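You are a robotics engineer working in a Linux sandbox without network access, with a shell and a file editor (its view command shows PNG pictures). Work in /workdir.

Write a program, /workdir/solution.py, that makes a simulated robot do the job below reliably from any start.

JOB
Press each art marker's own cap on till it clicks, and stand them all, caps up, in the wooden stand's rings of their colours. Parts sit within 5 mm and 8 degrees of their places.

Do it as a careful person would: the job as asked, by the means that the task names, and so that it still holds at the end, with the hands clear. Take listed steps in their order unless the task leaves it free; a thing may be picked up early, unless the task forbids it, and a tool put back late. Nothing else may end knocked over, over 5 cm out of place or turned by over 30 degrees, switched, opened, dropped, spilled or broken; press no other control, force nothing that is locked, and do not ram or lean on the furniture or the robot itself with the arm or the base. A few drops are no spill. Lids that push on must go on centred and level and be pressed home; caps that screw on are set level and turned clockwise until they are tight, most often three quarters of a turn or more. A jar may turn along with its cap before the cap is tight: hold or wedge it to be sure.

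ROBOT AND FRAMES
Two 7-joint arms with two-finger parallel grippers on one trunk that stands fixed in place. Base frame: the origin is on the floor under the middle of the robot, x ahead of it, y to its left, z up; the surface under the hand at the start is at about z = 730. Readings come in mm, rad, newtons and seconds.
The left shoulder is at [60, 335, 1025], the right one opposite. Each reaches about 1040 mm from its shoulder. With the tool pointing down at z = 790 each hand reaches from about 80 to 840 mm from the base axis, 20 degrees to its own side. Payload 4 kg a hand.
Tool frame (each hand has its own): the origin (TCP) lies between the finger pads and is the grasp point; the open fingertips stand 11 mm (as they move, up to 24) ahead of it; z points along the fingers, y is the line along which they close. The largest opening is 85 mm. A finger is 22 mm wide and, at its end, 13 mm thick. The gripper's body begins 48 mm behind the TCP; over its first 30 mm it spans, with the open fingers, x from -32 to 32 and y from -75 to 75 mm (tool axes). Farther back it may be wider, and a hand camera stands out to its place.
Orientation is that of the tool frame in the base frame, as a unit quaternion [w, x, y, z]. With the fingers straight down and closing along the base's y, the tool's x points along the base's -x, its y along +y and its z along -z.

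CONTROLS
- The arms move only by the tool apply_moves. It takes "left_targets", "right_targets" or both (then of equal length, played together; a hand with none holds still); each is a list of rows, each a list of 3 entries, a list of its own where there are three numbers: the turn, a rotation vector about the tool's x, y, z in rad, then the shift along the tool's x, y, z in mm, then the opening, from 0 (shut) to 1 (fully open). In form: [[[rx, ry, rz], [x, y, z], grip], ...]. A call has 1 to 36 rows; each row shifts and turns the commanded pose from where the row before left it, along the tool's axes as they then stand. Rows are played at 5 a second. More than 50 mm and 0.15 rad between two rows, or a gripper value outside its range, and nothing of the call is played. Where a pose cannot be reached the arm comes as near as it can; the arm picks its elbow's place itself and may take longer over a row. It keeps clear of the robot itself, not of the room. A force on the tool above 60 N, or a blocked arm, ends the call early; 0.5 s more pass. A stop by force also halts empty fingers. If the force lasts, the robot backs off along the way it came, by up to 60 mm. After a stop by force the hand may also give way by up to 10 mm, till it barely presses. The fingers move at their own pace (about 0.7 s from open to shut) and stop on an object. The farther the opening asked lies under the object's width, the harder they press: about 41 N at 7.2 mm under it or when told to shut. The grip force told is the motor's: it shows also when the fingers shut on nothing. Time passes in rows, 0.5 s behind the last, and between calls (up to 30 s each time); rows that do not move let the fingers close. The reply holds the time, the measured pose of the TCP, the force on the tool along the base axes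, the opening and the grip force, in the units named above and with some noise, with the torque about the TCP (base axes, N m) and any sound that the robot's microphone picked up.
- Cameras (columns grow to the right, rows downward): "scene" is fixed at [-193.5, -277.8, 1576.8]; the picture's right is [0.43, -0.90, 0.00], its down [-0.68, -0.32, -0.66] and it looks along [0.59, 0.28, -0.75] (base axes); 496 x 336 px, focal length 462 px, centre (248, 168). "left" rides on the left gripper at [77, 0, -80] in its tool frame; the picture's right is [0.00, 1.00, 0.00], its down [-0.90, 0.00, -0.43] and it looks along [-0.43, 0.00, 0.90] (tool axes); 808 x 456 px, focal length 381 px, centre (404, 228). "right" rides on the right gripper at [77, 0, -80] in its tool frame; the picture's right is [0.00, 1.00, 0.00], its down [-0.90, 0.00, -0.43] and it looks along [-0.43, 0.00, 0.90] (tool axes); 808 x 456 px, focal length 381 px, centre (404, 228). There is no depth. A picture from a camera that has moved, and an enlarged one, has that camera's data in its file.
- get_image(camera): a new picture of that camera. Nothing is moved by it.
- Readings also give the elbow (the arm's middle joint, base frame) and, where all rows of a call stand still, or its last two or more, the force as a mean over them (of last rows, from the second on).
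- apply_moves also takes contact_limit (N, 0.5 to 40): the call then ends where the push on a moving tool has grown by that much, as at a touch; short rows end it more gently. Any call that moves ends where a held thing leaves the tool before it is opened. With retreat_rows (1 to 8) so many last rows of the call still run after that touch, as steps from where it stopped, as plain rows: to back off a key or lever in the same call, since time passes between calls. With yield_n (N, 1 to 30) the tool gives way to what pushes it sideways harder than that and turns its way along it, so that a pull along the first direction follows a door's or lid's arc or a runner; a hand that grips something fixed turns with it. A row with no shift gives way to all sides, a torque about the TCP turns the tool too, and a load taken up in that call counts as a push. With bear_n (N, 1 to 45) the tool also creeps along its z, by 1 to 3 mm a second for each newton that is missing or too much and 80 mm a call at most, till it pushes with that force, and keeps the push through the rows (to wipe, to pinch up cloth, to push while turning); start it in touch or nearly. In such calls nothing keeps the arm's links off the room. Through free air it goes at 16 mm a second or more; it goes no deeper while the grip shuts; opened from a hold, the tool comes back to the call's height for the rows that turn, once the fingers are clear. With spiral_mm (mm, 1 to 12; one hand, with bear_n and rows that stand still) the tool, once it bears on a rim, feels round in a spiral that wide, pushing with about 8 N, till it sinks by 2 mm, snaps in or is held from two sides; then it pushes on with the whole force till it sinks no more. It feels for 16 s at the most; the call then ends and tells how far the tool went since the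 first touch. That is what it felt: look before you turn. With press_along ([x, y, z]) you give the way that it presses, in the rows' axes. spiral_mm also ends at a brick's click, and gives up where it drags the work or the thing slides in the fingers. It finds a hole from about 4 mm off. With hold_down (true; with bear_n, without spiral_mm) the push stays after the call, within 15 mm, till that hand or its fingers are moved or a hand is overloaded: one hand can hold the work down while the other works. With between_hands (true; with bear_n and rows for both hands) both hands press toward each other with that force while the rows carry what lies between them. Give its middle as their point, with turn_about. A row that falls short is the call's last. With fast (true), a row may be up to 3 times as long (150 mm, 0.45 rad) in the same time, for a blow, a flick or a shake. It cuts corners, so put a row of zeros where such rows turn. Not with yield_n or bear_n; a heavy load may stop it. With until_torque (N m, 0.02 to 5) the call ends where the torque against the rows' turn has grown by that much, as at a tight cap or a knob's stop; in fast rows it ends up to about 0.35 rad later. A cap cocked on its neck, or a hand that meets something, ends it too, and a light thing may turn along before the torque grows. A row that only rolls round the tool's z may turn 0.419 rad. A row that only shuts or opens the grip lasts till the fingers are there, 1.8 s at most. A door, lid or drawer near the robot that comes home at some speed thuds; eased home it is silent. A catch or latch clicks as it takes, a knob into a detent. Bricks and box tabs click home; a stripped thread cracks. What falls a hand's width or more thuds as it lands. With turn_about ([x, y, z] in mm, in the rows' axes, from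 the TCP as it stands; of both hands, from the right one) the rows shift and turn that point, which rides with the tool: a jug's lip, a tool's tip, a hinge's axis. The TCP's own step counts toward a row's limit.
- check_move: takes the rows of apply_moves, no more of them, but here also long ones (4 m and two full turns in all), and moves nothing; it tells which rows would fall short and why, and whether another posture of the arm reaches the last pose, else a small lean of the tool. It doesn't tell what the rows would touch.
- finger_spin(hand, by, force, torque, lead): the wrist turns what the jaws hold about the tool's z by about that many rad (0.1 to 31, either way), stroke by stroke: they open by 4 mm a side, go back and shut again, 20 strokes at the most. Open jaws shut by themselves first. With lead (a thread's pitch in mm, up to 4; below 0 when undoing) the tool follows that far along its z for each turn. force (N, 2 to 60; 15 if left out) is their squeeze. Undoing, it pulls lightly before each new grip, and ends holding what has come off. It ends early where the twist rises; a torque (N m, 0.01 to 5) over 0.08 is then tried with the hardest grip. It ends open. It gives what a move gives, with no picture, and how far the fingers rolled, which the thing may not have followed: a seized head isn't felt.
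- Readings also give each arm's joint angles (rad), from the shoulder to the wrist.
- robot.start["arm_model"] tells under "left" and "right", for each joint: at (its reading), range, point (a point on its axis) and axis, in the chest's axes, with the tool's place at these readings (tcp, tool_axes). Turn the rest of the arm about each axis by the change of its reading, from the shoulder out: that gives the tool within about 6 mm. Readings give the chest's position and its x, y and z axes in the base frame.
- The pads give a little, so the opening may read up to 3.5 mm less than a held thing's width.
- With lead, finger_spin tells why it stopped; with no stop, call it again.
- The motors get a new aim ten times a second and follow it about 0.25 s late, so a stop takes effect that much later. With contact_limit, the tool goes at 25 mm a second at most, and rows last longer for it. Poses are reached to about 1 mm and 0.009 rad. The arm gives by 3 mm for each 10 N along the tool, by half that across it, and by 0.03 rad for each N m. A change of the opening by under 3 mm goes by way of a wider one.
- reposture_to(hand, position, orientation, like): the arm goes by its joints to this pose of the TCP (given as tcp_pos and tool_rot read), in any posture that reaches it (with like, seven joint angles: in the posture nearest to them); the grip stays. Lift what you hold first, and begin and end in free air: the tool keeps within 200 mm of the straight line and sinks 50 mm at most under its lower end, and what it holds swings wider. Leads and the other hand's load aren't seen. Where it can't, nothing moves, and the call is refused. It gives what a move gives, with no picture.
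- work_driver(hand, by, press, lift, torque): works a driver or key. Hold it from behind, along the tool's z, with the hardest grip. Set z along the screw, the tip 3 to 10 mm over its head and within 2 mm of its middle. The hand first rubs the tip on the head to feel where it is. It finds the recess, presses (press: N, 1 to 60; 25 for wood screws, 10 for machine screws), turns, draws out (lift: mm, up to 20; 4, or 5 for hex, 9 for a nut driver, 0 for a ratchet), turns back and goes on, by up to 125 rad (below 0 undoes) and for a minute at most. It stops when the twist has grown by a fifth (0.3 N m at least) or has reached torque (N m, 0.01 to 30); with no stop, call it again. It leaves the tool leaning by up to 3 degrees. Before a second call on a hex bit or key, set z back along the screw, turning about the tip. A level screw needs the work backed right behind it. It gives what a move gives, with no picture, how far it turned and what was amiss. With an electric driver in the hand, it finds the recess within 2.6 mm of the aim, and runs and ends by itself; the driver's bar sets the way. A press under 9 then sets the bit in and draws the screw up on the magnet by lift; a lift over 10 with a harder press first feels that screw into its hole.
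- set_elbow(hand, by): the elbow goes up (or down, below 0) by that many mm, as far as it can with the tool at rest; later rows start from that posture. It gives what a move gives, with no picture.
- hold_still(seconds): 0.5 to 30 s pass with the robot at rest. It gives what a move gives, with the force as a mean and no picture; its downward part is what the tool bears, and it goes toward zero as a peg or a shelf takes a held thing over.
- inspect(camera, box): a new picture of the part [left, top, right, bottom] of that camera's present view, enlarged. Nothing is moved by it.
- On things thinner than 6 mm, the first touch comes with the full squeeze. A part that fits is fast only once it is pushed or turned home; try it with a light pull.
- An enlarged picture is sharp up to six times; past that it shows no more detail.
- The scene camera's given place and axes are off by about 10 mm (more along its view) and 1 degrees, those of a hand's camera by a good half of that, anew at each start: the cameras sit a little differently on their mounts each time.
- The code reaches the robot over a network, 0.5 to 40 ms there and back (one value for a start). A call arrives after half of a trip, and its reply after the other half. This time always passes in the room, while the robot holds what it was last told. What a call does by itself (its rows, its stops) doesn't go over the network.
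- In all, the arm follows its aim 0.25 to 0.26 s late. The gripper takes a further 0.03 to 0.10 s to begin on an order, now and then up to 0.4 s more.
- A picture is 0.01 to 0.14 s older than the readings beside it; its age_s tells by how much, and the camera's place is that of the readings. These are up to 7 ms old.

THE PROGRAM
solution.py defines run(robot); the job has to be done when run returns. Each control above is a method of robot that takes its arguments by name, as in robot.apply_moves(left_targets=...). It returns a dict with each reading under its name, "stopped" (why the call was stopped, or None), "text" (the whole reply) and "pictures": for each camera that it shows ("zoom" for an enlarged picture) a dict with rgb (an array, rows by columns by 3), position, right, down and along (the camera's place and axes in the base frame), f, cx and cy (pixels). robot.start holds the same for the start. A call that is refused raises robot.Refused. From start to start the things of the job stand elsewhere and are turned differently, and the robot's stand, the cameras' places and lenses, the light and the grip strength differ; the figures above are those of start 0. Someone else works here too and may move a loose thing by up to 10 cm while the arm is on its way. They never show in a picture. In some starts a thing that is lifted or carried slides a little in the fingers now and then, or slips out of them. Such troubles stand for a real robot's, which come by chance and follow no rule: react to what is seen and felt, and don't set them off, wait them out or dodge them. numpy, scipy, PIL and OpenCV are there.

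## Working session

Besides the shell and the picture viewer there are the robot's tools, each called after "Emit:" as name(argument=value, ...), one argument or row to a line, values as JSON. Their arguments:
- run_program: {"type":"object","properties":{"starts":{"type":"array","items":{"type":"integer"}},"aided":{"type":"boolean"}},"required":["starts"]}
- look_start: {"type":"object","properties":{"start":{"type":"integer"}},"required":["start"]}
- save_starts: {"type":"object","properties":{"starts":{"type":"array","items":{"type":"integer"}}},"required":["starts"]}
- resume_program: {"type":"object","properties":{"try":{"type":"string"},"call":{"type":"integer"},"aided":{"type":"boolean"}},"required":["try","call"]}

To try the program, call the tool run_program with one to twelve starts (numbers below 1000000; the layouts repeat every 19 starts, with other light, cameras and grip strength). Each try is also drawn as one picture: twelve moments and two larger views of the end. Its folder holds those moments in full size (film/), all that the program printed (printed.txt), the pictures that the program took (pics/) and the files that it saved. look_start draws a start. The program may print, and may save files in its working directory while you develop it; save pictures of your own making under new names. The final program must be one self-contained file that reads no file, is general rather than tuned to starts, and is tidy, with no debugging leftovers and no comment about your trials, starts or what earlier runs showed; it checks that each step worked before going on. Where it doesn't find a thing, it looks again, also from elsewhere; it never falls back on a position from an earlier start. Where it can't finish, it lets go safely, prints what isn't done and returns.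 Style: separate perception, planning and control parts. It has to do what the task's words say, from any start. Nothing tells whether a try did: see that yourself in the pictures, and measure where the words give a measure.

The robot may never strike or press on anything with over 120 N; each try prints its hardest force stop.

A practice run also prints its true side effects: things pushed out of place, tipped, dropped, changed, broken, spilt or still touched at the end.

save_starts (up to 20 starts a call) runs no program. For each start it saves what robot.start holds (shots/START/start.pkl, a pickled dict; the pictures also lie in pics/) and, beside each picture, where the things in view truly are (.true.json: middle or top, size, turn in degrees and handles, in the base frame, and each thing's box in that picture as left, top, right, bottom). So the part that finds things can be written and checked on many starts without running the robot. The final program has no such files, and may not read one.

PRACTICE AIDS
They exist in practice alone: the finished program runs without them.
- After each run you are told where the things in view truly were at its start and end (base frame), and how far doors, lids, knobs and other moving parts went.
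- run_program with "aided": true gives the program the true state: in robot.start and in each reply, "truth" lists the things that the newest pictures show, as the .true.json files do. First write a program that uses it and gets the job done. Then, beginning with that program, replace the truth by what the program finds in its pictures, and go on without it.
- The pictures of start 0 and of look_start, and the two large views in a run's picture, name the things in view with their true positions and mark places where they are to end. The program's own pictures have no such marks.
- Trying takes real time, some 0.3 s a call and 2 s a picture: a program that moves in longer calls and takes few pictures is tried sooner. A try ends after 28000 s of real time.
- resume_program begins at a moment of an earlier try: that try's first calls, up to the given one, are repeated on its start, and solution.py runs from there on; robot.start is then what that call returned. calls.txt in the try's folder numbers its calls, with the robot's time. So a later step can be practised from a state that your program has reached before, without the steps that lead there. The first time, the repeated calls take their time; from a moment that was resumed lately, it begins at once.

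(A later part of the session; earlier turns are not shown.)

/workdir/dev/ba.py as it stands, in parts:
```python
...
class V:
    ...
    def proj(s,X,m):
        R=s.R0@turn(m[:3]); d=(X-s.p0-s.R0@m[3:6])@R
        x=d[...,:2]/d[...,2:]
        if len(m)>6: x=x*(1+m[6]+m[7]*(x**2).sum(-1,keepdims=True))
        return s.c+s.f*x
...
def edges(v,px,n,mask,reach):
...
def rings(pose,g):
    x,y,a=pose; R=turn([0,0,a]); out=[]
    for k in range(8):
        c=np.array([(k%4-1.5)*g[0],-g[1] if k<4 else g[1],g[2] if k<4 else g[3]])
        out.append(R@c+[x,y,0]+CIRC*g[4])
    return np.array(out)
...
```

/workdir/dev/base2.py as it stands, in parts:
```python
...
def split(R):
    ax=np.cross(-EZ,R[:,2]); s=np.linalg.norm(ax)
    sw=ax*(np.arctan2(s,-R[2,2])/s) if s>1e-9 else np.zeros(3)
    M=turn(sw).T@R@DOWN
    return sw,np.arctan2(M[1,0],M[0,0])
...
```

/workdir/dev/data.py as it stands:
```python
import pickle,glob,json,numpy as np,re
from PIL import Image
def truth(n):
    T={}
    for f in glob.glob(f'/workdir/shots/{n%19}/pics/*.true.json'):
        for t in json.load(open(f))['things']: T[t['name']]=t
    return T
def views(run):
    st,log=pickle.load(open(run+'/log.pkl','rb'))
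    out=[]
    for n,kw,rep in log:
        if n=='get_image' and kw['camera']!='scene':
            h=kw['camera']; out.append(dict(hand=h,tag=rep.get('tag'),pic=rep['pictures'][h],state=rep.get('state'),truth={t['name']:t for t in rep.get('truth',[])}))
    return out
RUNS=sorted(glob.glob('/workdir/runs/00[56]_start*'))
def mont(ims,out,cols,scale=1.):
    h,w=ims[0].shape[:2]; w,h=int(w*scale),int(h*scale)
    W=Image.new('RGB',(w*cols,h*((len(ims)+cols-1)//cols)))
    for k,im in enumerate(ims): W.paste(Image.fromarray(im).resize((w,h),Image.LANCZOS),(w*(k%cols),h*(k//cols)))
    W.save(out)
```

View /workdir/dev/m.png

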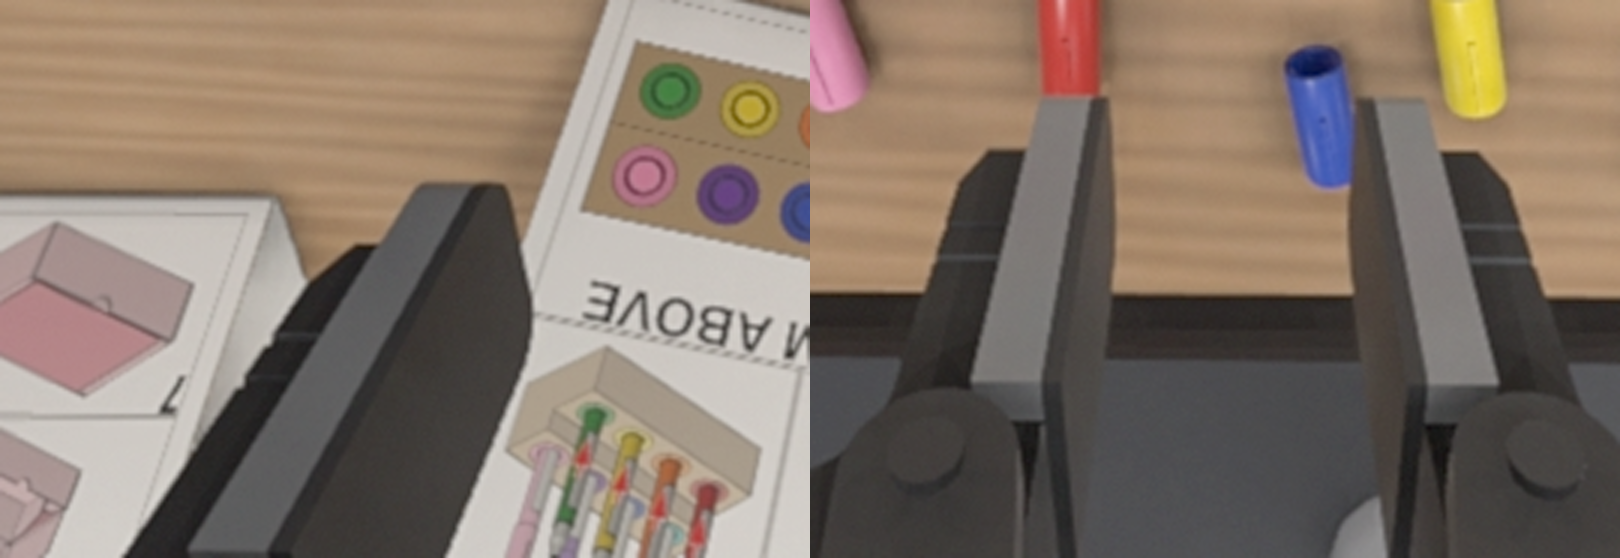

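```bash
cd /workdir/dev; cat > ba3.py <<'EOF'
from ba import *
ba=pickle.load(open('ba.pkl','rb'))
CAM=np.array([77,0,-80.]); a=np.radians(25.5)
RC=np.array([[0,1,0],[-np.cos(a),0,-np.sin(a)],[-np.sin(a),0,np.cos(a)]]).T
def pads(g,w):
    tip,hy,th,xa,xb=g; hy=hy+w/2; P=[];Q=[]
    for s in (1,-1):
        for a,b,n in (([xa,hy+1.5,tip],[xa,hy+th-1.5,tip],3),([xa-2,hy,tip],[xb+2,hy,tip],6),([xb,hy,tip-3],[xb,hy,tip-25],6),([xa,hy+th,tip-1.5],[xa,hy+th,tip-7],3)):
            a=np.array(a)*[1,s,1];b=np.array(b)*[1,s,1]
            for t in np.linspace(0,1,n): P.append(a+t*(b-a)); Q.append(b-a)
    P=np.array(P);return P,np.array(Q),np.c_[0*P[:,0],np.sign(P[:,1])*(hy+th/2),0*P[:,0]+tip-19]
def fit(v,m,g0):
    w=v.v['state'][v.hand+'_width']
    W=lambda X:v.p0+((X-CAM)@RC)@v.R0.T
    dark=cv2.GaussianBlur(v.rgb.max(-1),(0,0),.7)<75
    g=np.array(g0,float)
    for reach in (10,5,3):
        P,Q,C=pads(g,w); p=v.proj(W(P),m); t=v.proj(W(P+Q*.01),m)-p; N=t[:,::-1]*[1,-1]; N/=np.linalg.norm(N,axis=1)[:,None]; N*=np.sign(((p-v.proj(W(C),m))*N).sum(1))[:,None]
        E,ok=edges(v,p,N,dark,reach)
        f=lambda x:np.r_[((v.proj(W(pads(x[:5],w)[0]+[0,x[5],0]),m)-E)*N).sum(1)[ok],(x[:5]-g0)*.03]
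        r=least_squares(f,np.r_[g,0],loss='cauchy',f_scale=reach/4); g=r.x[:5]
    return r.x,ok.sum(),np.median(abs(r.fun))
for run in RUNS:
    vs=[V(v) for v in views(run) if v['tag']=='cal']
    for h,sl in (('left',slice(8,16)),('right',slice(16,24))):
      for lens in (False,True):
        rs=[fit(v,ba[run,lens][sl],[11,0,7.5,11,-11]) for v in vs if v.hand==h]
        rs=[r for r in rs if r[1]>=28]
        print(run[-8:],h,lens,len(rs),np.median([r[0] for r in rs],0),np.std([r[0] for r in rs],0).max().round(2),np.median([r[2] for r in rs]).round(2),end=' | ')
      print(vs[0].v['state'][h+'_width'])
EOF
python3 ba3.py | sed 's/  */ /g'
```

```text
5_start0 left False 1 [11.47 -0.22 8.29 9.89 -9.1 -0.07] 0.0 0.27 | 5_start0 left True 1 [11.29 0.01 8.29 9.84 -9.2 -0.05] 0.0 0.27 | 85.2
5_start0 right False 4 [ 8.24 -1.13 8.17 9.48 -9.26 -0.29] 0.16 0.27 | 5_start0 right True 4 [ 9.23 -0.97 8.2 9.18 -9.68 -0.18] 0.12 0.28 | 85.4
5_start6 left False 2 [ 6.38 -2.33 7.87 12. -6.32 0.78] 0.06 0.23 | 5_start6 left True 3 [ 6.61 -2.17 7.87 11.94 -6.52 0.77] 0.55 0.27 | 85.5
5_start6 right False 5 [10.08 -0.51 8.43 9.41 -9.75 -0.35] 0.85 0.11 | 5_start6 right True 2 [ 9.66 -0.07 8.57 9.58 -9.77 -0.54] 0.15 0.12 | 85.3
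_start10 left False 5 [10.81 -0.52 8.39 9.94 -9.09 -0.18] 0.54 0.13 | _start10 left True 4 [10.6 -0.66 8.36 10.07 -8.86 -0.22] 0.38 0.16 | 85.1
_start10 right False 0 nan nan nan | _start10 right True 3 [ 7.15 -2.59 7.7 10.49 -7.78 -0.54] 0.62 0.23 | 85.0
_start13 left False 6 [ 11.3 0.03 8.54 8.68 -10.85 -0.22] 0.39 0.14 | _start13 left True 5 [ 11.24 -0.75 8.36 9.03 -10.28 -0.59] 0.94 0.12 | 85.2
_start13 right False 5 [ 9.08 -0.38 8.41 10.12 -9.03 0.3 ] 0.58 0.18 | _start13 right True 5 [ 8.66 -1.06 8.26 10.7 -7.99 0.45] 0.57 0.22 | 85.1
_start17 left False 3 [ 10.48 -0.38 8.06 9.15 -10.15 0.01] 0.27 0.22 | _start17 left True 3 [ 10.98 -0.43 8. 9.1 -10.21 -0.06] 0.24 0.24 | 85.1
_start17 right False 4 [ 12.63 0.79 8.41 8.7 -10.94 -0.29] 0.49 0.29 | _start17 right True 4 [ 12.35 1.01 8.53 8.51 -11.16 -0.4 ] 0.51 0.3 | 85.1
6_start3 left False 3 [ 10.84 -0.23 8.05 8.7 -10.72 -0.37] 0.29 0.18 | 6_start3 left True 2 [ 10.92 -0.55 8. 8.97 -10.4 -0.58] 0.24 0.18 | 85.1
6_start3 right False 4 [ 6.49 -1.5 7.81 12.59 -6.17 0.75] 0.21 0.28 | 6_start3 right True 4 [ 5.19 -2.5 7.62 13.97 -4.31 0.98] 0.61 0.26 | 85.4
6_start4 left False 3 [ 12.97 0.79 8.44 8. -11.61 0.53] 0.15 0.22 | 6_start4 left True 3 [ 12.97 0.91 8.49 7.99 -11.64 0.72] 0.21 0.2 | 85.0
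6_start4 right False 4 [ 9.55 -0.27 7.99 8.13 -11.29 0.1 ] 0.24 0.24 | 6_start4 right True 4 [ 9.91 -0.1 8.06 7.75 -11.73 0.28] 0.25 0.22 | 85.2
numpy/_core/fromnumeric.py:3860: RuntimeWarning: Mean of empty slice.
  return _methods._mean(a, axis=axis, dtype=dtype,
numpy/_core/_methods.py:144: RuntimeWarning: invalid value encountered in scalar divide
  ret = ret.dtype.type(ret / rcount)
numpy/_core/_methods.py:222: RuntimeWarning: Degrees of freedom <= 0 for slice
  ret = _var(a, axis=axis, dtype=dtype, out=out, ddof=ddof,
numpy/_core/_methods.py:180: RuntimeWarning: invalid value encountered in divide
  arrmean = um.true_divide(arrmean, div, out=arrmean,
numpy/_core/_methods.py:214: RuntimeWarning: invalid value encountered in scalar divide
  ret = ret.dtype.type(ret / rcount)
```

```bash
cd /workdir/dev; sed -i 's/^for run in RUNS:$/for run in (RUNS if __name__=="__main__" else []):/' ba3.py; cat > ba4.py <<'EOF'
from ba3 import *
G=[10.8,-.2,8.3,9.7,-9.7]; g=[44,24,774,792,15.87]
out={}
for run in RUNS:
    vs=[V(v) for v in views(run) if v['tag'] in('cal','survey','mid')]
    for v in vs: v.dark=cv2.GaussianBlur(v.rgb.max(-1),(0,0),.7)<75
    for lens in (0,1,2):
        b=ba[run,True]; x=np.r_[b[:3],b[8:],0,0]; x0=x.copy(); x0[3:]=0
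        un=lambda x,h:x[3:11] if h=='left' else x[11:19]
        P,Q,C=pads(G,85.2)
        for reach in (12,8,4,3):
            obs=[]
            for v in vs:
                m=un(x,v.hand); W=lambda X:v.p0+((X-CAM)@RC)@v.R0.T
                Pr=v.proj(rings(x[:3],g)+[0,0,x[19+(v.hand=='right')]],m); tg=np.roll(Pr,-1,1)-np.roll(Pr,1,1); N=np.stack([tg[...,1],-tg[...,0]],-1); N/=np.linalg.norm(N,axis=-1,keepdims=True)
                N*=np.sign(((Pr-Pr.mean(1,keepdims=True))*N).sum(-1,keepdims=True))
                E,ok=zip(*[edges(v,Pr[k],N[k],v.lab==k,min(reach,5)) for k in range(8)])
                p=v.proj(W(P),m); t=v.proj(W(P+Q*.01),m)-p; n=t[:,::-1]*[1,-1]; n/=np.linalg.norm(n,axis=1)[:,None]; n*=np.sign(((p-v.proj(W(C),m))*n).sum(1))[:,None]
                e,o=edges(v,p,n,v.dark,reach)
                obs.append((np.array(E),N,np.array(ok),W(P),e,n,o))
            def res(x):
                X=rings(x[:3],g)
                w=np.r_[0,0,0,[1,1,1,.01,.01,.01,*[[1e5,1e5],[1,1e5],[1,1]][lens]]*2,.01,.01]
                return np.concatenate([((v.proj(X+[0,0,x[19+(v.hand=='right')]],un(x,v.hand))-E)*N).sum(-1)[ok] for v,(E,N,ok,*_) in zip(vs,obs)]+[2*((v.proj(Wp,un(x,v.hand))-e)*n).sum(-1)[o] for v,(_,_,_,Wp,e,n,o) in zip(vs,obs)]+[(x-x0)*w])
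            r=least_squares(res,x,loss='cauchy',f_scale=reach/5,x_scale='jac'); x=r.x
        print(run[-7:],lens,'cost %.0f'%r.cost,len(r.fun),*[(np.degrees(m[:3]),m[3:6],m[6:]*100) for m in (x[3:11],x[11:19])],x[19:])
        out[run,lens]=x
pickle.dump(out,open('ba4.pkl','wb'))
EOF
python3 ba4.py | sed 's/array//g; s/  */ /g; s/[(),]//g'
```

```text
_start0 0 cost 263 3092 [-0.07 0.6  0.55] [ 4.14 -4.22 -0.22] [-0.9 0. ] [-0.5  -0.81 0.2 ] [-0.27 -7.84 4.38] [0.93 0. ] [ 2.32 -2.38]
_start0 1 cost 258 3089 [-0.07 0.6  0.55] [ 4.14 -4.22 -0.2 ] [-0.92 0. ] [-0.5  -0.81 0.2 ] [-0.27 -7.84 4.37] [0.93 0. ] [ 2.34 -2.39]
_start0 2 cost 256 3084 [-0.08 0.61 0.55] [ 4.11 -4.23 -0.14] [-1.01 0.17] [-0.5  -0.81 0.2 ] [-0.27 -7.84 4.38] [0.93 0.01] [ 2.32 -2.38]
_start6 0 cost 203 3034 [-0.26 -0.19 -0.13] [ 0.53 3.12 -2.52] [0. 0.] [-0.71 0.14 -0.01] [0.49 2.88 6.98] [ 0. -0.] [0.37 0.51]
_start6 1 cost 203 3033 [-0.26 -0.19 -0.14] [ 0.53 3.12 -2.54] [0.01 0. ] [-0.71 0.14 -0.01] [0.5  2.88 6.93] [ 0.04 -0. ] [0.35 0.48]
_start6 2 cost 201 3035 [-0.26 -0.19 -0.14] [ 0.53 3.12 -2.52] [-0.  0.02] [-0.71 0.15 -0.01] [0.47 2.88 6.91] [ 0.1  -0.14] [0.35 0.53]
start10 0 cost 322 3117 [-0.05 0.03 0.22] [ 1.1  -1.67 4.95] [-0.37 -0. ] [0.05 0.07 0.13] [ 0.45 -2.65 -1.18] [0.77 0. ] [ 1.84 -2.68]
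start10 1 cost 317 3119 [-0.05 0.03 0.22] [ 1.1  -1.67 4.97] [-0.39 -0. ] [0.05 0.07 0.13] [ 0.45 -2.65 -1.21] [0.79 0. ] [ 1.86 -2.69]
start10 2 cost 317 3122 [-0.05 0.02 0.22] [ 1.13 -1.67 4.94] [-0.33 -0.11] [0.05 0.07 0.13] [ 0.46 -2.65 -1.22] [0.8 0. ] [ 1.9 -2.69]
start13 0 cost 276 3201 [-0.41 0.07 -0.24] [1.23 2.65 8.54] [0.72 0. ] [-1.38 -0.12 -0.27] [1.39 1.67 6.78] [-0.44 -0. ] [-1.08 -0.44]
start13 1 cost 271 3200 [-0.41 0.07 -0.24] [1.23 2.65 8.54] [0.72 0. ] [-1.38 -0.12 -0.27] [1.39 1.67 6.78] [-0.45 -0. ] [-1.09 -0.43]
start13 2 cost 267 3210 [-0.4  0.1  -0.25] [1.17 2.65 8.58] [0.61 0.29] [-1.37 -0.1  -0.28] [1.34 1.68 6.68] [-0.29 -0.26] [-1.2 -0.4]
start17 0 cost 330 3154 [-0.59 -0.15 -0.71] [-0.21 0.26 -9.18] [ 0.66 -0. ] [-0.06 0.37 -0.69] [-5.58 2.31 3.14] [-1.06 -0. ] [-0.78 1.54]
start17 1 cost 325 3155 [-0.58 -0.15 -0.71] [-0.21 0.26 -9.21] [ 0.68 -0. ] [-0.06 0.37 -0.69] [-5.58 2.32 3.15] [-1.07 -0. ] [-0.8 1.55]
start17 2 cost 324 3157 [-0.58 -0.16 -0.71] [-0.2  0.27 -9.25] [ 0.74 -0.11] [-0.06 0.39 -0.7 ] [-5.64 2.31 3.09] [-0.95 -0.21] [-0.78 1.58]
_start3 0 cost 338 3212 [-0.08 -0.54 0.15] [-5.19 5.78 -5.13] [ 0.33 -0. ] [-0.75 -0.14 -0.9 ] [ 3.23 -1.38 -7.38] [-1.42 -0. ] [-0.38 0.99]
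_start3 1 cost 333 3210 [-0.08 -0.54 0.15] [-5.19 5.79 -5.16] [ 0.35 -0. ] [-0.75 -0.14 -0.9 ] [ 3.24 -1.39 -7.37] [-1.44 -0. ] [-0.4 1.01]
_start3 2 cost 330 3216 [-0.08 -0.54 0.15] [-5.18 5.78 -5.15] [ 0.36 -0.04] [-0.78 -0.11 -0.92] [ 3.15 -1.44 -7.41] [-1.31 -0.39] [-0.36 1.27]
_start4 0 cost 319 3249 [ 0.07 0.45 -0.22] [-0.6  -2.76 1.96] [-0. -0.] [-0.18 0.01 -0.28] [ -2.62 0.57 -15.5 ] [1.31 0. ] [ 0.54 -3. ]
_start4 1 cost 313 3250 [ 0.03 0.44 -0.2 ] [-0.57 -2.81 2.41] [-0.35 -0. ] [-0.19 0.01 -0.28] [ -2.61 0.55 -15.39] [1.23 0. ] [ 1. -2.84]
_start4 2 cost 311 3249 [ 0.03 0.42 -0.19] [-0.51 -2.8  2.42] [-0.27 -0.24] [-0.19 0.  -0.28] [ -2.59 0.55 -15.34] [1.19 0.04] [ 1.09 -2.8 ]
```

```bash
cd /workdir/dev; mkdir -p src; cat > src/a_head.py <<'EOF'
"""Cap eight art markers and stand them in the rings of their colours.

For each colour the left hand takes the marker and the right hand its cap. The cap is pressed on
in the air till it clicks, the right hand takes the marker over by the end of its cap, and lowers
it into its ring. Lengths are in mm and angles in rad, in the base frame unless said otherwise.
"""
import itertools
from dataclasses import dataclass

import cv2
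import numpy as np
from scipy.optimize import least_squares
from scipy.spatial.transform import Rotation

# ======================================================================================
# The things and the robot
# ======================================================================================

COLOURS = ("red", "orange", "yellow", "green", "teal", "blue", "purple", "pink")
MARKER, CAP, CAPPED = "marker", "cap", "capped marker"
LENGTH = {MARKER: 134.0, CAP: 42.0, CAPPED: 142.0}
BARREL_LENGTH, BARREL_RADIUS, CAP_RADIUS = 100.0, 7.6, 9.1
RADIUS = {MARKER: BARREL_RADIUS, CAP: CAP_RADIUS, CAPPED: CAP_RADIUS}

TABLE = 730.0
STAND_HALF = (92.0, 48.0)
TIER_HEIGHTS = (44.0, 62.0)
RING_PITCH, RING_RADIUS, RING_INNER = 44.0, 15.9, 10.3
HOLE_DEPTH = 34.0

HANDS = ("left", "right")
SIDE = {"left": 1.0, "right": -1.0}
OTHER = {"left": "right", "right": "left"}
FULL_OPENING = 85.0
CAMERA_PLACE = np.array([77.0, 0.0, -80.0])
CAMERA_AXES = np.array([[0.0, -0.9026, -0.4305], [1.0, 0.0, 0.0], [0.0, -0.4305, 0.9026]])

# ======================================================================================
# Geometry
# ======================================================================================

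EX, EY, EZ = np.eye(3)
DOWN = np.diag([-1.0, 1.0, -1.0])
rad = np.radians


def turn(vector):
    return Rotation.from_rotvec(vector).as_matrix()


def turn_vector(matrix):
    return Rotation.from_matrix(matrix).as_rotvec()


def unit(vector):
    vector = np.asarray(vector, float)
    return vector / np.maximum(np.linalg.norm(vector, axis=-1, keepdims=True), 1e-12)


def level(heading):
    """The horizontal unit vector, or vectors, of a heading."""
    return np.stack([np.cos(heading), np.sin(heading), np.zeros_like(heading)], axis=-1)


def heading_of(vector):
    return float(np.arctan2(vector[1], vector[0]))


def wrap(angle):
    return (angle + np.pi) % (2 * np.pi) - np.pi


def axes_from(x, z):
    """The axes whose x is given and whose z lies nearest to the given one."""
    x = unit(x)
    y = unit(np.cross(z, x))
    return np.column_stack([x, y, np.cross(x, y)])


@dataclass
class Pose:
    p: np.ndarray
    R: np.ndarray

    def apply(self, points):
        return points @ self.R.T + self.p

    def inverse(self):
        return Pose(-self.R.T @ self.p, self.R.T)

    def shifted(self, shift):
        return Pose(self.p + shift, self.R)

    def backed(self, distance):
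        return self.shifted(-distance * self.R[:, 2])


@dataclass
class Rod:
    """A marker from its tail toward its nib, or a cap from its closed end toward its mouth."""
    colour: str
    kind: str
    origin: np.ndarray
    axis: np.ndarray

    def at(self, distance):
        return self.origin + np.multiply.outer(distance, self.axis)

    @property
    def end(self):
        return self.at(LENGTH[self.kind])

    @property
    def middle(self):
        return self.at(LENGTH[self.kind] / 2)

    def placed(self, origin, axis):
        return Rod(self.colour, self.kind, origin, unit(axis))

    def carried(self, pose):
        return self.placed(pose.apply(self.origin), pose.R @ self.axis)

    def reversed(self):
        return self.placed(self.end, -self.axis)


@dataclass
class Stand:
    """The stand's middle on the table and its heading. The first four colours are the low tier."""
    x: float
    y: float
    heading: float

    @property
    def pose(self):
        return Pose(np.array([self.x, self.y, TABLE]), turn(self.heading * EZ))

    def ring(self, colour):
        return self.pose.apply(RING_PLACES[COLOURS.index(colour)])

    def seat(self, colour):
        """The capped marker as it is to stand in the end."""
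        return Rod(colour, CAPPED, self.ring(colour) - HOLE_DEPTH * EZ, EZ)


RING_PLACES = np.array([[(k - 1.5) * RING_PITCH, (tier - 0.5) * STAND_HALF[1], TIER_HEIGHTS[tier]]
                        for tier in (0, 1) for k in range(4)])


EOF
cat > src/b_see.py <<'EOF'
# ======================================================================================
# Perception
# ======================================================================================

WOOD, GREY, DARK, UNSEEN = range(len(COLOURS), len(COLOURS) + 4)
# Log ratios of red and blue to green, less those of the table: the colours, then wood and grey.
CHROMAS = np.array([[0.88, 0.18], [0.40, -0.66], [-0.12, -0.95], [-0.80, -0.40], [-1.10, 0.28],
                    [-0.48, 0.98], [0.15, 0.98], [0.22, 0.45], [0.02, -0.02], [-0.25, 0.28]],
                   np.float32)


def chroma(rgb):
    logs = np.log(rgb + 8.0)
    return logs[..., [0, 2]] - logs[..., [1]]


def table_chroma(rgb):
    """The table's colour in this camera, which tells the camera's colour cast."""
    samples = chroma(cv2.blur(rgb, (5, 5))[::3, ::3].astype(np.float32)).reshape(-1, 2)
    centre = np.array([0.28, -0.30])
    for radius in (0.3, 0.2, 0.12, 0.08):
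        near = samples[np.linalg.norm(samples - centre, axis=1) < radius]
        centre = np.median(near, axis=0) if len(near) else centre
    return centre.astype(np.float32)


def sample(image, pixels):
    pixels = pixels.astype(np.float32)
    return cv2.remap(image, pixels[..., 0], pixels[..., 1], cv2.INTER_LINEAR,
                     borderMode=cv2.BORDER_REPLICATE)


class Camera:
    """What has been learnt of a hand's camera: its colour cast and how it is off on its mount."""

    def __init__(self, picture):
        self.cast = table_chroma(picture["rgb"])
        self.turn, self.shift = np.eye(3), np.zeros(3)

    def set_mount(self, errors):
        self.turn, self.shift = turn(errors[:3]), errors[3:]


class Shot:
    """A picture of a hand's camera, with each pixel sorted into a colour class."""

    def __init__(self, picture, camera, tcp):
        self.camera = camera
        self.focal = picture["f"]
        self.centre = np.array([picture["cx"], picture["cy"]]) - 0.5
        self.axes = axes_from(picture["right"], picture["along"])
        tool_axes = axes_from(self.axes @ CAMERA_AXES[0], self.axes @ CAMERA_AXES[2])
        self.tool = Pose(np.asarray(tcp, float), tool_axes)
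        self.rgb = picture["rgb"].astype(np.float32)
        self.size = np.array(self.rgb.shape[1::-1])
        smooth = cv2.GaussianBlur(self.rgb, (0, 0), 0.8)
        self.value = smooth.max(axis=2)
        tint = chroma(smooth) - camera.cast
        self.classes = (tint @ CHROMAS.T - (CHROMAS ** 2).sum(axis=1) / 2).argmax(axis=2)
        wood = self.value[self.classes == WOOD]
        daylight = np.median(wood) if wood.size > 5000 else np.median(self.value)
        self.classes[(self.classes >= WOOD) & (self.value < 0.35 * daylight)] = DARK
        self.classes[(self.classes == GREY) & (self.value < 0.62 * daylight)] = DARK

    @property
    def eye(self):
        return self.tool.apply(CAMERA_PLACE) + self.axes @ self.camera.shift

    def project(self, points):
        seen = (points - self.eye) @ (self.axes @ self.camera.turn)
        return self.centre + self.focal * seen[..., :2] / np.maximum(seen[..., 2:], 1.0)

    def on_plane(self, pixel, height):
        ray = self.axes @ self.camera.turn @ np.append((pixel - self.centre) / self.focal, 1.0)
        return self.eye + ray * (height - self.eye[2]) / min(ray[2], -0.1)

    def classes_at(self, points):
        pixels = np.rint(self.project(points)).astype(int)
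        inside = ((pixels >= 0) & (pixels < self.size)).all(axis=-1)
        pixels = np.clip(pixels, 0, self.size - 1)
        return np.where(inside, self.classes[pixels[..., 1], pixels[..., 0]], UNSEEN)

    def patches(self, colour, height, least_area, most_area):
        """The middles of the patches of a colour, on the plane of the given height."""
        mask = (self.classes == COLOURS.index(colour)).astype(np.uint8)
        mask = cv2.morphologyEx(mask, cv2.MORPH_OPEN, np.ones((2, 2), np.uint8))
        _, _, stats, middles = cv2.connectedComponentsWithStats(mask)
        found = []
        for pixels, middle in zip(stats[1:, cv2.CC_STAT_AREA], middles[1:]):
            point = self.on_plane(middle, height)
            area = pixels * (np.linalg.norm(point - self.eye) / self.focal) ** 2
            if pixels >= 12 and least_area < area < most_area:
                found.append((area, point))
        return [point for _, point in sorted(found, key=lambda entry: -entry[0])]

    def edges(self, outline, reach):
        """Where the picture shows an outline: edge pixels, their normals, and which are valid."""
        pixels = self.project(outline.points)
        along = self.project(outline.points + 0.1 * outline.tangents) - pixels
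        normals = unit(along[:, ::-1] * [1, -1])
        outward = self.project(outline.points + 0.1 * outline.outwards) - pixels
        normals *= np.where((normals * outward).sum(axis=1) < 0, -1, 1)[:, None]
        steps = np.arange(-np.ceil(reach) - 3, np.ceil(reach) + 3.1, 0.5)
        lines = pixels[:, None] + steps[None, :, None] * normals[:, None]
        spots = np.clip(np.rint(lines).astype(int), 0, self.size - 1)
        classes = self.classes[spots[..., 1], spots[..., 0]]
        inside = ((classes == outline.fills[:, :1]) | (classes == outline.fills[:, 1:])) * 1.0
        count = len(steps)
        contrast = np.mean([inside[:, 6 - k:count - 6 - k] - inside[:, 6 + k:count - 6 + k]
                            for k in (2, 3, 4, 5)], axis=0)
        colours = sample(self.rgb, lines)
        slope = np.linalg.norm(colours[:, 2:] - colours[:, :-2], axis=2)
        nearness = 1 - 0.3 * np.abs(steps[6:-6]) / reach
        best = (contrast.clip(0) ** 2 * np.sqrt(slope[:, 5:-5]) * nearness).argmax(axis=1)
        rows, window = np.arange(len(pixels)), np.arange(-3, 4)
        peak = slope[rows[:, None], best[:, None] + 5 + window]
        peak = (peak - 0.5 * peak.max(axis=1, keepdims=True)).clip(0)
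        offsets = steps[best + 6] + 0.5 * (peak @ window) / (peak.sum(axis=1) + 1e-6)
        found = pixels + offsets[:, None] * normals
        valid = (contrast[rows, best] > 0.6) & ((found > 4) & (found < self.size - 5)).all(axis=1)
        return found, normals, valid


@dataclass
class Outline:
    """Points on a thing's rim as a camera sees it, each with the two classes that may fill it."""
    points: np.ndarray
    tangents: np.ndarray
    outwards: np.ndarray
    fills: np.ndarray

    @staticmethod
    def join(pieces):
        return Outline(*(np.concatenate([np.broadcast_to(piece[k], (len(piece[0]), width))
                                         for piece in pieces])
                         for k, width in enumerate((3, 3, 3, 2))))


def fit_outlines(model, spreads, reaches):
    """Finds the deviations, of the given spreads, that lay model(deviations) onto the edges seen.

    The model gives pairs of a shot and an outline. Returns the deviations and the share of the
    outline that the pictures confirm.
    """
    spreads = np.asarray(spreads, float)
    scaled = np.zeros(len(spreads))
    for reach in reaches:
        seen = [shot.edges(outline, reach) for shot, outline in model(scaled * spreads)]

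        def misses(values):
            return np.concatenate([((shot.project(outline.points) - found) * normals).sum(1)[valid]
                                   for (shot, outline), (found, normals, valid)
                                   in zip(model(values * spreads), seen)])

        def residuals(values):
            miss, tolerance = misses(values), reach / 4
            return np.append(np.sign(miss) * np.sqrt(np.log1p((miss / tolerance) ** 2)), values)

        scaled = least_squares(residuals, scaled, max_nfev=12, ftol=1e-3).x
    confirmed = np.sum(np.abs(misses(scaled)) < 1.5)
    return scaled * spreads, confirmed / sum(len(valid) for _, _, valid in seen)


# ---- The stand ----

CIRCLE = level(np.arange(20) * np.pi / 10)


def stand_outline(stand):
    return Outline.join([(ring + RING_RADIUS * CIRCLE, np.cross(EZ, CIRCLE), CIRCLE, (k, k))
                         for k, ring in enumerate(stand.pose.apply(RING_PLACES))])


def ring_shares(shot, rings):
    """For sets of eight ring centres: how much of each ring shows its colour, and only there."""
    own = np.arange(len(COLOURS))[:, None]
    on_ring = shot.classes_at(rings[..., None, :] + (RING_RADIUS + RING_INNER) / 2 * CIRCLE[::2])
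    around = shot.classes_at(rings[..., None, :] + (RING_RADIUS + 5) * CIRCLE[::2])
    return (on_ring == own).mean(axis=-1) - (around == own).mean(axis=-1)


def refine_stand(shot, stand):
    def moved(change):
        return Stand(stand.x + change[0], stand.y + change[1], stand.heading + change[2])

    change, _ = fit_outlines(lambda change: [(shot, stand_outline(moved(change)))],
                             (5, 5, 0.1), (7, 3))
    return moved(change)


def find_stand(shot):
    """The stand, by laying the pattern of its rings over patches of their colours, or None."""
    headings = rad(np.arange(0, 360, 2.0))
    patterns = np.einsum("hij,kj->hki", turn(np.outer(headings, EZ)), RING_PLACES)
    best_score, best = 0.0, None
    for k, colour in enumerate(COLOURS):
        for point in shot.patches(colour, TABLE + RING_PLACES[k, 2], 150, 1200)[:6]:
            middles = point - patterns[:, k]
            scores = ring_shares(shot, middles[:, None] + patterns).sum(axis=1)
            h = scores.argmax()
            if scores[h] > best_score:
                best_score, best = scores[h], Stand(*middles[h, :2], headings[h])
    if best is None:
        return None
    stand = refine_stand(shot, best)
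    shares = ring_shares(shot, stand.pose.apply(RING_PLACES))
    return stand if shares.sum() > 3.0 and np.sum(shares > 0.35) >= 4 else None


# ---- The cameras' mounts ----

def pad_outline(tool):
    """The rims of the two pads of the fully open fingers."""
    tip, inner, outer, half = 10.8, 42.4, 50.7, 9.7
    rims = (([half, inner + 1.5, tip], [half, outer - 1.5, tip], EZ),
            ([half - 2, inner, tip], [2 - half, inner, tip], EZ - EY),
            ([-half, inner, tip - 3], [-half, inner, tip - 25], -EX - EY),
            ([half, outer, tip - 1.5], [half, outer, tip - 7], EY))
    pieces = []
    for mirror in ([1, 1, 1], [1, -1, 1]):
        for first, last, outward in rims:
            points = tool.apply(np.linspace(first, last, 6) * mirror)
            pieces.append((points, unit(points[-1] - points[0]), tool.R @ (outward * mirror),
                           (DARK, DARK)))
    return Outline.join(pieces)


def rough_mount(shots):
    """The shift of a camera that best lays the pads' rims onto the fingers in its pictures."""
    steps = np.arange(-21.0, 21.1, 1.5)
    shifts = np.array(list(itertools.product(steps, steps, steps)))
    scores = np.zeros(len(shifts))
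    for shot in shots:
        rims = pad_outline(shot.tool)
        points = rims.points[::2] - (shifts @ shot.axes.T)[:, None]
        margin = 1.3 * unit(rims.outwards[::2])
        scores += ((shot.classes_at(points - margin) == DARK)
                   & (shot.classes_at(points + margin) < DARK)).sum(axis=1)
    return shifts[scores.argmax()]


def calibrate(camera, shots):
    """Sets a camera's mount from its view of its own fingers and of the stand's rings.

    Returns whether the pictures confirm the result.
    """
    camera.set_mount(np.zeros(6))
    start = np.append(np.zeros(3), rough_mount(shots))
    camera.set_mount(start)
    sights = [(shot, find_stand(shot)) for shot in shots]
    sights = [(shot, stand) for shot, stand in sights if stand]
    first = sights[0][1] if sights else None
    sights = [shot for shot, stand in sights
              if np.hypot(stand.x - first.x, stand.y - first.y) < 14
              and abs(wrap(stand.heading - first.heading)) < rad(4)]

    def model(change):
        camera.set_mount(start + change[:6])
        pairs = [(shot, pad_outline(shot.tool)) for shot in shots]
        if sights:
            rings = stand_outline(Stand(first.x + change[6], first.y + change[7],
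                                        first.heading + change[8]))
            rings.points = rings.points + change[9] * EZ
            pairs += [(shot, rings) for shot in sights]
        return pairs

    change, _ = fit_outlines(model, [0.007] * 3 + [3] * 3 + [10, 10, 0.1, 3], (10, 6, 3, 3))
    camera.set_mount(start + change[:6])
    agreements = []
    for shot in shots:
        rims = pad_outline(shot.tool)
        found, _, valid = shot.edges(rims, 3)
        near = np.linalg.norm(found - shot.project(rims.points), axis=1) < 1.2
        agreements.append(np.mean(valid & near))
    return max(agreements) > 0.65


# ---- Markers and caps ----

def tube_outline(rod, eye, first, last, radius, fills, ends):
    """The pieces of outline of a stretch of a rod: both sides, and the ends (-1, 1) asked for."""
    toward = eye - rod.origin
    toward = toward - (toward @ rod.axis) * rod.axis
    u = unit(toward)
    v = np.cross(rod.axis, u)
    limb = np.arccos(min(radius / np.linalg.norm(toward), 1.0))
    stations = np.linspace(first + 2, last - 2, max(6, int(last - first) // 5))
    pieces = []
    for sign in (-1, 1):
        outward = np.cos(limb) * u + sign * np.sin(limb) * v
        pieces.append((rod.at(stations) + radius * outward, rod.axis, outward, fills))
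    for sign in ends:
        centre = rod.at(last if sign > 0 else first)
        facing = sign * (eye - centre) @ rod.axis > 0
        angles = np.linspace(-0.9, 0.9, 7)[:, None] + (np.pi if facing else 0.0)
        spokes = np.cos(angles) * u + np.sin(angles) * v
        pieces.append((centre + (radius - 0.5) * spokes, np.cross(rod.axis, spokes),
                       spokes + sign * rod.axis, (fills[0], fills[0])))
    return pieces


def rod_outline(rod, eye):
    own = COLOURS.index(rod.colour)
    tubes = {MARKER: [(0, BARREL_LENGTH, BARREL_RADIUS, (own, GREY), (-1, 1)),
                      (BARREL_LENGTH, BARREL_LENGTH + 16, 5.8, (GREY, GREY), ())],
             CAP: [(0, LENGTH[CAP], CAP_RADIUS, (own, own), (-1, 1))],
             CAPPED: [(0, BARREL_LENGTH, BARREL_RADIUS, (own, GREY), (-1,)),
                      (BARREL_LENGTH, LENGTH[CAPPED], CAP_RADIUS, (own, own), (1,))]}[rod.kind]
    return Outline.join([piece for tube in tubes for piece in tube_outline(rod, eye, *tube)])


def lying_height(kind):
    return TABLE + (BARREL_RADIUS if kind == MARKER else CAP_RADIUS if kind == CAP else 8.3)


def lying_scores(shot, colour, kind, middles, axes):
    """How well rods that lie with these middles and axes match the picture; 1 is a full match."""
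    own, length, radius = COLOURS.index(colour), LENGTH[kind], RADIUS[kind]
    across = np.cross(EZ, axes)
    sight = unit(middles - shot.eye)
    stretch = np.abs((sight * axes).sum(axis=1) / sight[:, 2])[:, None, None]
    widen = np.hypot(1, (sight * across).sum(axis=1) / sight[:, 2])[:, None, None]

    def classes(stations, offsets, beyond=0.0):
        along, aside = np.array(list(itertools.product(stations, offsets))).T[:, :, None]
        along = along - length / 2
        along = along + beyond * np.sign(along) * (radius * stretch + 3)
        return shot.classes_at(middles[:, None] + along * axes[:, None]
                               + aside * widen * across[:, None])

    def share(found, *wanted):
        return np.isin(found, wanted).mean(axis=1)

    core = (-0.6 * radius, 0, 0.6 * radius)
    beside = classes(np.linspace(4, length - 4, 8), (-radius - 3.5, radius + 3.5))
    behind = classes((0, length), core, beyond=1.0)
    parts = [share(beside, WOOD, DARK) * 0.5 + 0.5 - share(beside, own, GREY) * 0.5,
             1 - share(behind, own)]
    if kind == CAP:
        parts += [share(classes(stations, core), own) for stations in ((3, 10, 17), (25, 32, 39))]
    else:
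        parts += [share(classes((3, 11, 19), core), own),
                  share(classes((32, 46, 60, 74, 88), core), own, GREY),
                  share(classes((107, 113, 119), (-2, 0, 2)), GREY) if kind == MARKER
                  else share(classes((106, 116, 127, 138), core), own)]
    return np.prod(parts, axis=0)


def refine_lying(shot, rod):
    def moved(change):
        axis = level(heading_of(rod.axis) + change[2])
        middle = rod.middle + np.append(change[:2], 0.0)
        return rod.placed(middle - LENGTH[rod.kind] / 2 * axis, axis)

    scale = shot.focal / np.linalg.norm(rod.middle - shot.eye)
    change, _ = fit_outlines(lambda change: [(shot, rod_outline(moved(change), shot.eye))],
                             (4, 4, 0.15), (max(3, 4 * scale), 3))
    return moved(change)


def find_lying(shot, colour, kind):
    """The marker, cap or capped marker of a colour that lies on the table, or None."""
    length = LENGTH[kind]
    slides = (-4, 0, 4) if kind == CAP else np.arange(-62, 63, 4)
    grid = np.array(list(itertools.product(rad(np.arange(0, 360, 5)), slides, (-3, 0, 3))))
    nudges = np.array(list(itertools.product(rad(np.arange(-4, 5)), (-3, 0, 3), (-2, -1, 0, 1, 2))))

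    def best_of(middle, heading, changes):
        axes = level(heading + changes[:, 0])
        middles = middle + changes[:, 1:2] * axes + changes[:, 2:] * np.cross(EZ, axes)
        scores = lying_scores(shot, colour, kind, middles, axes)
        k = scores.argmax()
        return scores[k], middles[k], heading + changes[k, 0]

    matches = [best_of(*best_of(point, 0.0, grid)[1:], nudges)
               for point in shot.patches(colour, lying_height(kind), 150, 3500)[:6]]
    score, middle, heading = max(matches, key=lambda match: match[0], default=(0, None, None))
    if score < 0.5:
        return None
    axis = level(heading)
    return refine_lying(shot, Rod(colour, kind, middle - length / 2 * axis, axis))


EOF
cat > t1.py <<'EOF'
import time,sys
from data import *
src=open('src/a_head.py').read()+open('src/b_see.py').read(); exec(src)
np.set_printoptions(precision=1,suppress=True,linewidth=200)
ba=pickle.load(open('ba4.pkl','rb'))
for run in RUNS:
    n=int(run.split('start')[1]); T=truth(n); V=views(run)
    for h in HANDS:
        vs=[v for v in V if v['hand']==h and v['tag']!='narrow']
        cam=Camera(vs[0]['pic']); S=[Shot(v['pic'],cam,v['state'][h+'_tcp_pos']) for v in vs]
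        t=time.time(); ok=calibrate(cam,[S[0],S[1],S[-1]]); t=time.time()-t
        m=ba[run,1][3:11] if h=='left' else ba[run,1][11:19]
        print(n,h,ok,'%.1fs'%t,np.degrees(turn_vector(cam.turn)-m[:3]),cam.shift-m[3:6],end=' stand:')
        for s in S:
            st=find_stand(s); t=T['marker stand']
            print(None if st is None else np.array([st.x-t['centre'][0],st.y-t['centre'][1],np.degrees(wrap(st.heading-rad(t['yaw'])))]),end='')
        print()
        for s in (S[0],S[-1]):
            t0=time.time(); o=''
            for c in COLOURS:
                kind=MARKER if h=='left' else CAP
                r=find_lying(s,c,kind); t=T.get(c+' art marker'+(' cap' if kind==CAP else ''))
                if r is None: o+=' --'
                elif t is None: o+=' ?'
                else:
                    da=np.degrees(wrap(heading_of(r.axis)-rad(t['yaw']+90)))
                    if kind==CAP: da=(da+90)%180-90
                    o+=' %.0f,%.0f,%.0f'%(*(r.middle[:2]-t['centre'][:2]),da)
                if find_lying(s,c,CAPPED): o+='!CAPPED'
            print('     ',o,'%.1fs'%(time.time()-t0))
EOF
python3 t1.py | sed 's/  */ /g'
```

```text
0 left True 2.7s [ 0.2 -0. -0.2] [-0.1 0.1 -1.2] stand:[-0.1 0.1 -0.1][-0.2 -0.2 -0.2][-0.6 0.2 -0.1][ 0.2 -0.3 -0.1][ 0.5 -0.1 -0.2][ 0.4 0.3 -0.2][ 0. 0.4 -0.1][ 0.3 0.4 -0.1]
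 -0,-0,0 1,-0,0 -0,-1,0 -0,-0,-0 1,-0,-0 0,-0,-0 0,0,-0 1,-0,-0 9.2s
 -- -6,-1,0 -- -6,-1,-0 -4,0,-0 -- -8,0,-0 -- 5.1s
0 right True 1.7s [-0.2 0. -0.2] [-0.2 -0.4 1.1] stand:[ 0.1 0.2 -0. ][ 0.1 0.1 -0.1][-0.3 0.1 -0.1][ 0.1 0.3 -0.1][-0.3 0.3 -0.1][ 0.2 0.2 -0.1][ 0.1 0.2 -0.1][ 0.2 0.1 -0.1]
 1,-0,0 1,0,-1 1,0,0 0,-0,-1 3,-1,-0 0,-0,0 1,-0,0 ? 4.9s
 1,-0,-0 0,0,-0 0,0,0 -0,0,-0 -0,0,-0 -0,-0,-0 0,-0,0 ? 3.2s
6 left True 1.8s [ 0. -0. 0.] [0. 0. 0.] stand:[-0.4 -0.6 0.2][-0.5 -0.4 -0. ][-0.4 -0.4 -0. ][-0. -0.7 -0. ][-0.2 -0.5 0. ][ 0.2 -0.4 -0. ][-0.1 -0.3 -0.1][ 0.1 -0.1 -0. ]
 -0,-0,-0 -0,0,-0 0,-0,0 -0,0,-0 -0,-1,0 -1,-0,-0 -0,0,0 -0,1,-0 3.6s
 -0,-1,-0 -2,0,0 0,0,0 -3,-0,-0 -1,-0,0 -- -2,0,0 0,0,-0 5.1s
6 right True 1.8s [0.1 0. 0. ] [0. 0.1 0.2] stand:[-0.2 -0.3 0. ][-0.5 -0.5 -0. ][-0.4 -0.5 -0. ][-0.2 -0.3 -0.1][-0.4 -0.4 -0.1][-0.4 -0.2 -0. ][-0.1 -0.5 0. ][-0.3 -0.4 -0.2]
 -0,-0,-0 -0,-0,-1 0,-0,-1 -1,-0,-0 1,-0,-0 0,0,-0 0,1,-1 ? 3.6s
 -1,-0,0 -0,-0,0 -0,-0,0 -1,-1,-0 0,-0,1 -0,0,0 0,0,-0 ? 3.1s
10 left True 2.0s [ 0. 0. -0.1] [-0.1 -0. -0.3] stand:[ 0.4 -0.8 0. ][ 0. -0.3 0.1][-0.2 -0.2 0.1][-0.1 -0.6 0.2][ 0.1 -0.4 0.1][ 0.2 -0.5 0.1][ 0.2 -0.6 0.1][-0.1 -0.7 0.2]
 1,-1,-0 1,-0,0 1,-1,-1 1,-0,0 1,-0,-0 1,-0,-0 1,-0,0 1,-0,0 8.2s
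 1,-1,-1 -8,-0,0 -2,-1,-1 -8,1,0 -8,-0,-0 -2,-0,-0 -9,-1,0 -1,-1,-0 5.8s
10 right True 2.2s [-0.1 0. -0.2] [-0.3 -0.3 1. ] stand:[-0.1 -0.4 0.2][-0.3 -0.4 0.3][-0.8 -0.6 0.2][ 0.1 -0. 0.2][-0. 0. 0.2][ 0.4 -0.5 0.2][ 0.2 -0.8 0.2][ 0.1 -0.7 0.2]
 0,-0,0 1,-1,0 1,-0,-0 1,-1,-0 4,-1,-1 1,-0,0 1,-0,-0 ? 5.3s
 1,-1,-0 1,-1,-0 1,-0,-1 2,-9,18 1,-1,-0 1,-0,-0 1,-0,-0 ? 3.1s
13 left True 2.4s [-0.2 0. 0.1] [ 0. -0.2 1. ] stand:[ 0. -0.7 0.3][-0.4 -0.3 0.3][-0.7 -0.2 0.3][-0.5 -0.4 0.4][-0.8 -0.6 0.4][-0.6 -0.4 0.3][-0.2 -0.7 0.4][-0.5 -0.7 0.5]
 0,-1,-0 1,-1,0 1,-0,-0 1,-0,0 1,-0,0 1,-0,0 1,0,1 1,0,0 8.8s
 -0,-1,-0 -5,-1,0 0,-0,-0 -5,-1,0 -8,-2,0 0,-1,0 -6,1,0 -- 5.4s
13 right True 2.5s [0.1 0. 0. ] [-0.1 0.1 -0.4] stand:[-1. -0.8 0.4][-0.8 -0.2 0.4][-1. -0.3 0.4][-0.5 -0.1 0.4][-0.4 -0.1 0.4][-0.3 -0.5 0.4][-0.4 -0.8 0.4][-0.2 -1.1 0.3]
 -1,-1,-0 0,-0,0 1,-0,-2 -0,-1,-0 1,-1,-1 0,-1,-0 0,-0,-0 ? 5.8s
 0,-1,-0 0,-0,0 1,-0,-1 1,-1,1 1,-0,-1 1,-1,-1 1,-0,-0 ? 3.8s
17 left True 2.5s [-0.1 -0.1 0.2] [ 0.3 -0.4 0.7] stand:[ 0. 0.5 -0.2][-0. 0.3 -0.2][-0.3 0.2 -0.1][ 0.3 -0.1 -0.1][ 0.1 -0. -0.1][ 0.8 0.3 -0.1][ 0.3 0.7 -0.1][ 0.3 0.7 -0.1]
 0,0,-0 -- 1,-0,-0 -0,1,0 0,-0,-0 0,-0,-0 0,0,0 1,-0,0 8.3s
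 -- -6,-0,-0 -- -5,0,0 -5,-0,-0 -- -5,-0,0 -- 5.2s
17 right True 2.0s [ 0.2 -0. 0.2] [ 0.1 0.2 -1.3] stand:[0.2 0.2 0.1][-0. 0.3 0. ][-0.3 0.3 0.1][0.3 0.5 0. ][0.3 0.5 0.1][0.5 0.3 0. ][0.2 0. 0.1][ 0.2 0.1 -0. ]
 1,0,0 1,-0,-0 1,-0,-0 0,0,0 2,-0,1 1,0,0 1,-0,-0 ? 6.3s
 1,0,1 0,0,0 1,-0,-0 -0,0,0 0,-0,0 1,0,-0 0,-0,0 ? 2.8s
3 left True 2.3s [-0.1 -0.1 0.2] [ 0.2 -0.2 0.4] stand:[ 0.4 -0.6 -0.2][ 0.3 -0.6 -0.1][ 0.1 -0.3 -0.1][ 0.5 -0.5 -0. ][ 0.5 -0.5 -0.1][ 0.5 -0.2 -0.1][ 0.3 -0.3 -0.1][ 0.5 -0.4 -0.1]
 1,-0,-0 0,-0,0 1,-1,-1 8,-0,-0 -0,-0,-0 0,-0,-1 1,-0,-0 1,-0,0 5.3s
 -- -3,0,1 -- -5,0,-0 -4,0,-0 -- -4,0,-0 -- 3.1s
3 right True 1.8s [ 0.2 -0.1 0.2] [ 0.3 0.6 -1.8] stand:[ 0.3 -0.5 0. ][ 0.3 -0.4 -0.1][-0. -0.4 -0.1][ 0.5 -0.2 -0.1][ 0.5 -0.2 -0.1][ 0.4 -0.4 -0. ][ 0.4 -0.6 -0. ][ 0.5 -0.6 -0.1]
 1,0,0 1,-0,0 1,-0,-1 0,-1,-1 1,-0,0 -0,0,-0 1,-1,-1 ? 6.2s
 1,0,1 1,0,0 1,0,-0 0,-1,-1 1,0,0 0,1,-0 1,-1,-0 ? 2.7s
4 left True 1.6s [ 0.1 0.1 -0.2] [-0.3 0.1 -0.4] stand:[-0.1 1.2 -0.4][-0.1 0.9 -0.3][-0.6 0.6 -0.3][-0.1 0.5 -0.3][-0.2 0.6 -0.3][ 0.2 0.9 -0.3][ 0.1 1.2 -0.3][ 0.4 1.5 -0.2]
 1,1,-0 1,0,0 1,1,-0 1,1,0 2,0,-0 1,1,-0 1,1,0 1,1,0 5.4s
 -- -4,-0,0 -- -4,0,0 -3,-1,-0 -- -5,0,0 -- 3.6s
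4 right True 1.5s [-0.3 0.1 -0.3] [-0.4 -0.7 1.7] stand:[ 0.1 1.4 -0.2][-0.1 0.7 -0.2][-0.5 0.7 -0.2][ 0.1 1. -0.2][-0.3 1.2 -0.2][ 0. 0.9 -0.2][ 0. 0.9 -0.2][-0.6 1.5 -0.2]
 2,0,0 1,1,-1 2,0,0 0,1,-0 2,1,-0 1,0,0 1,1,-0 ? 4.0s
 1,0,0 1,1,-0 1,0,-0 0,1,0 -231,397,8 1,0,0 1,1,-0 ? 1.9s
```

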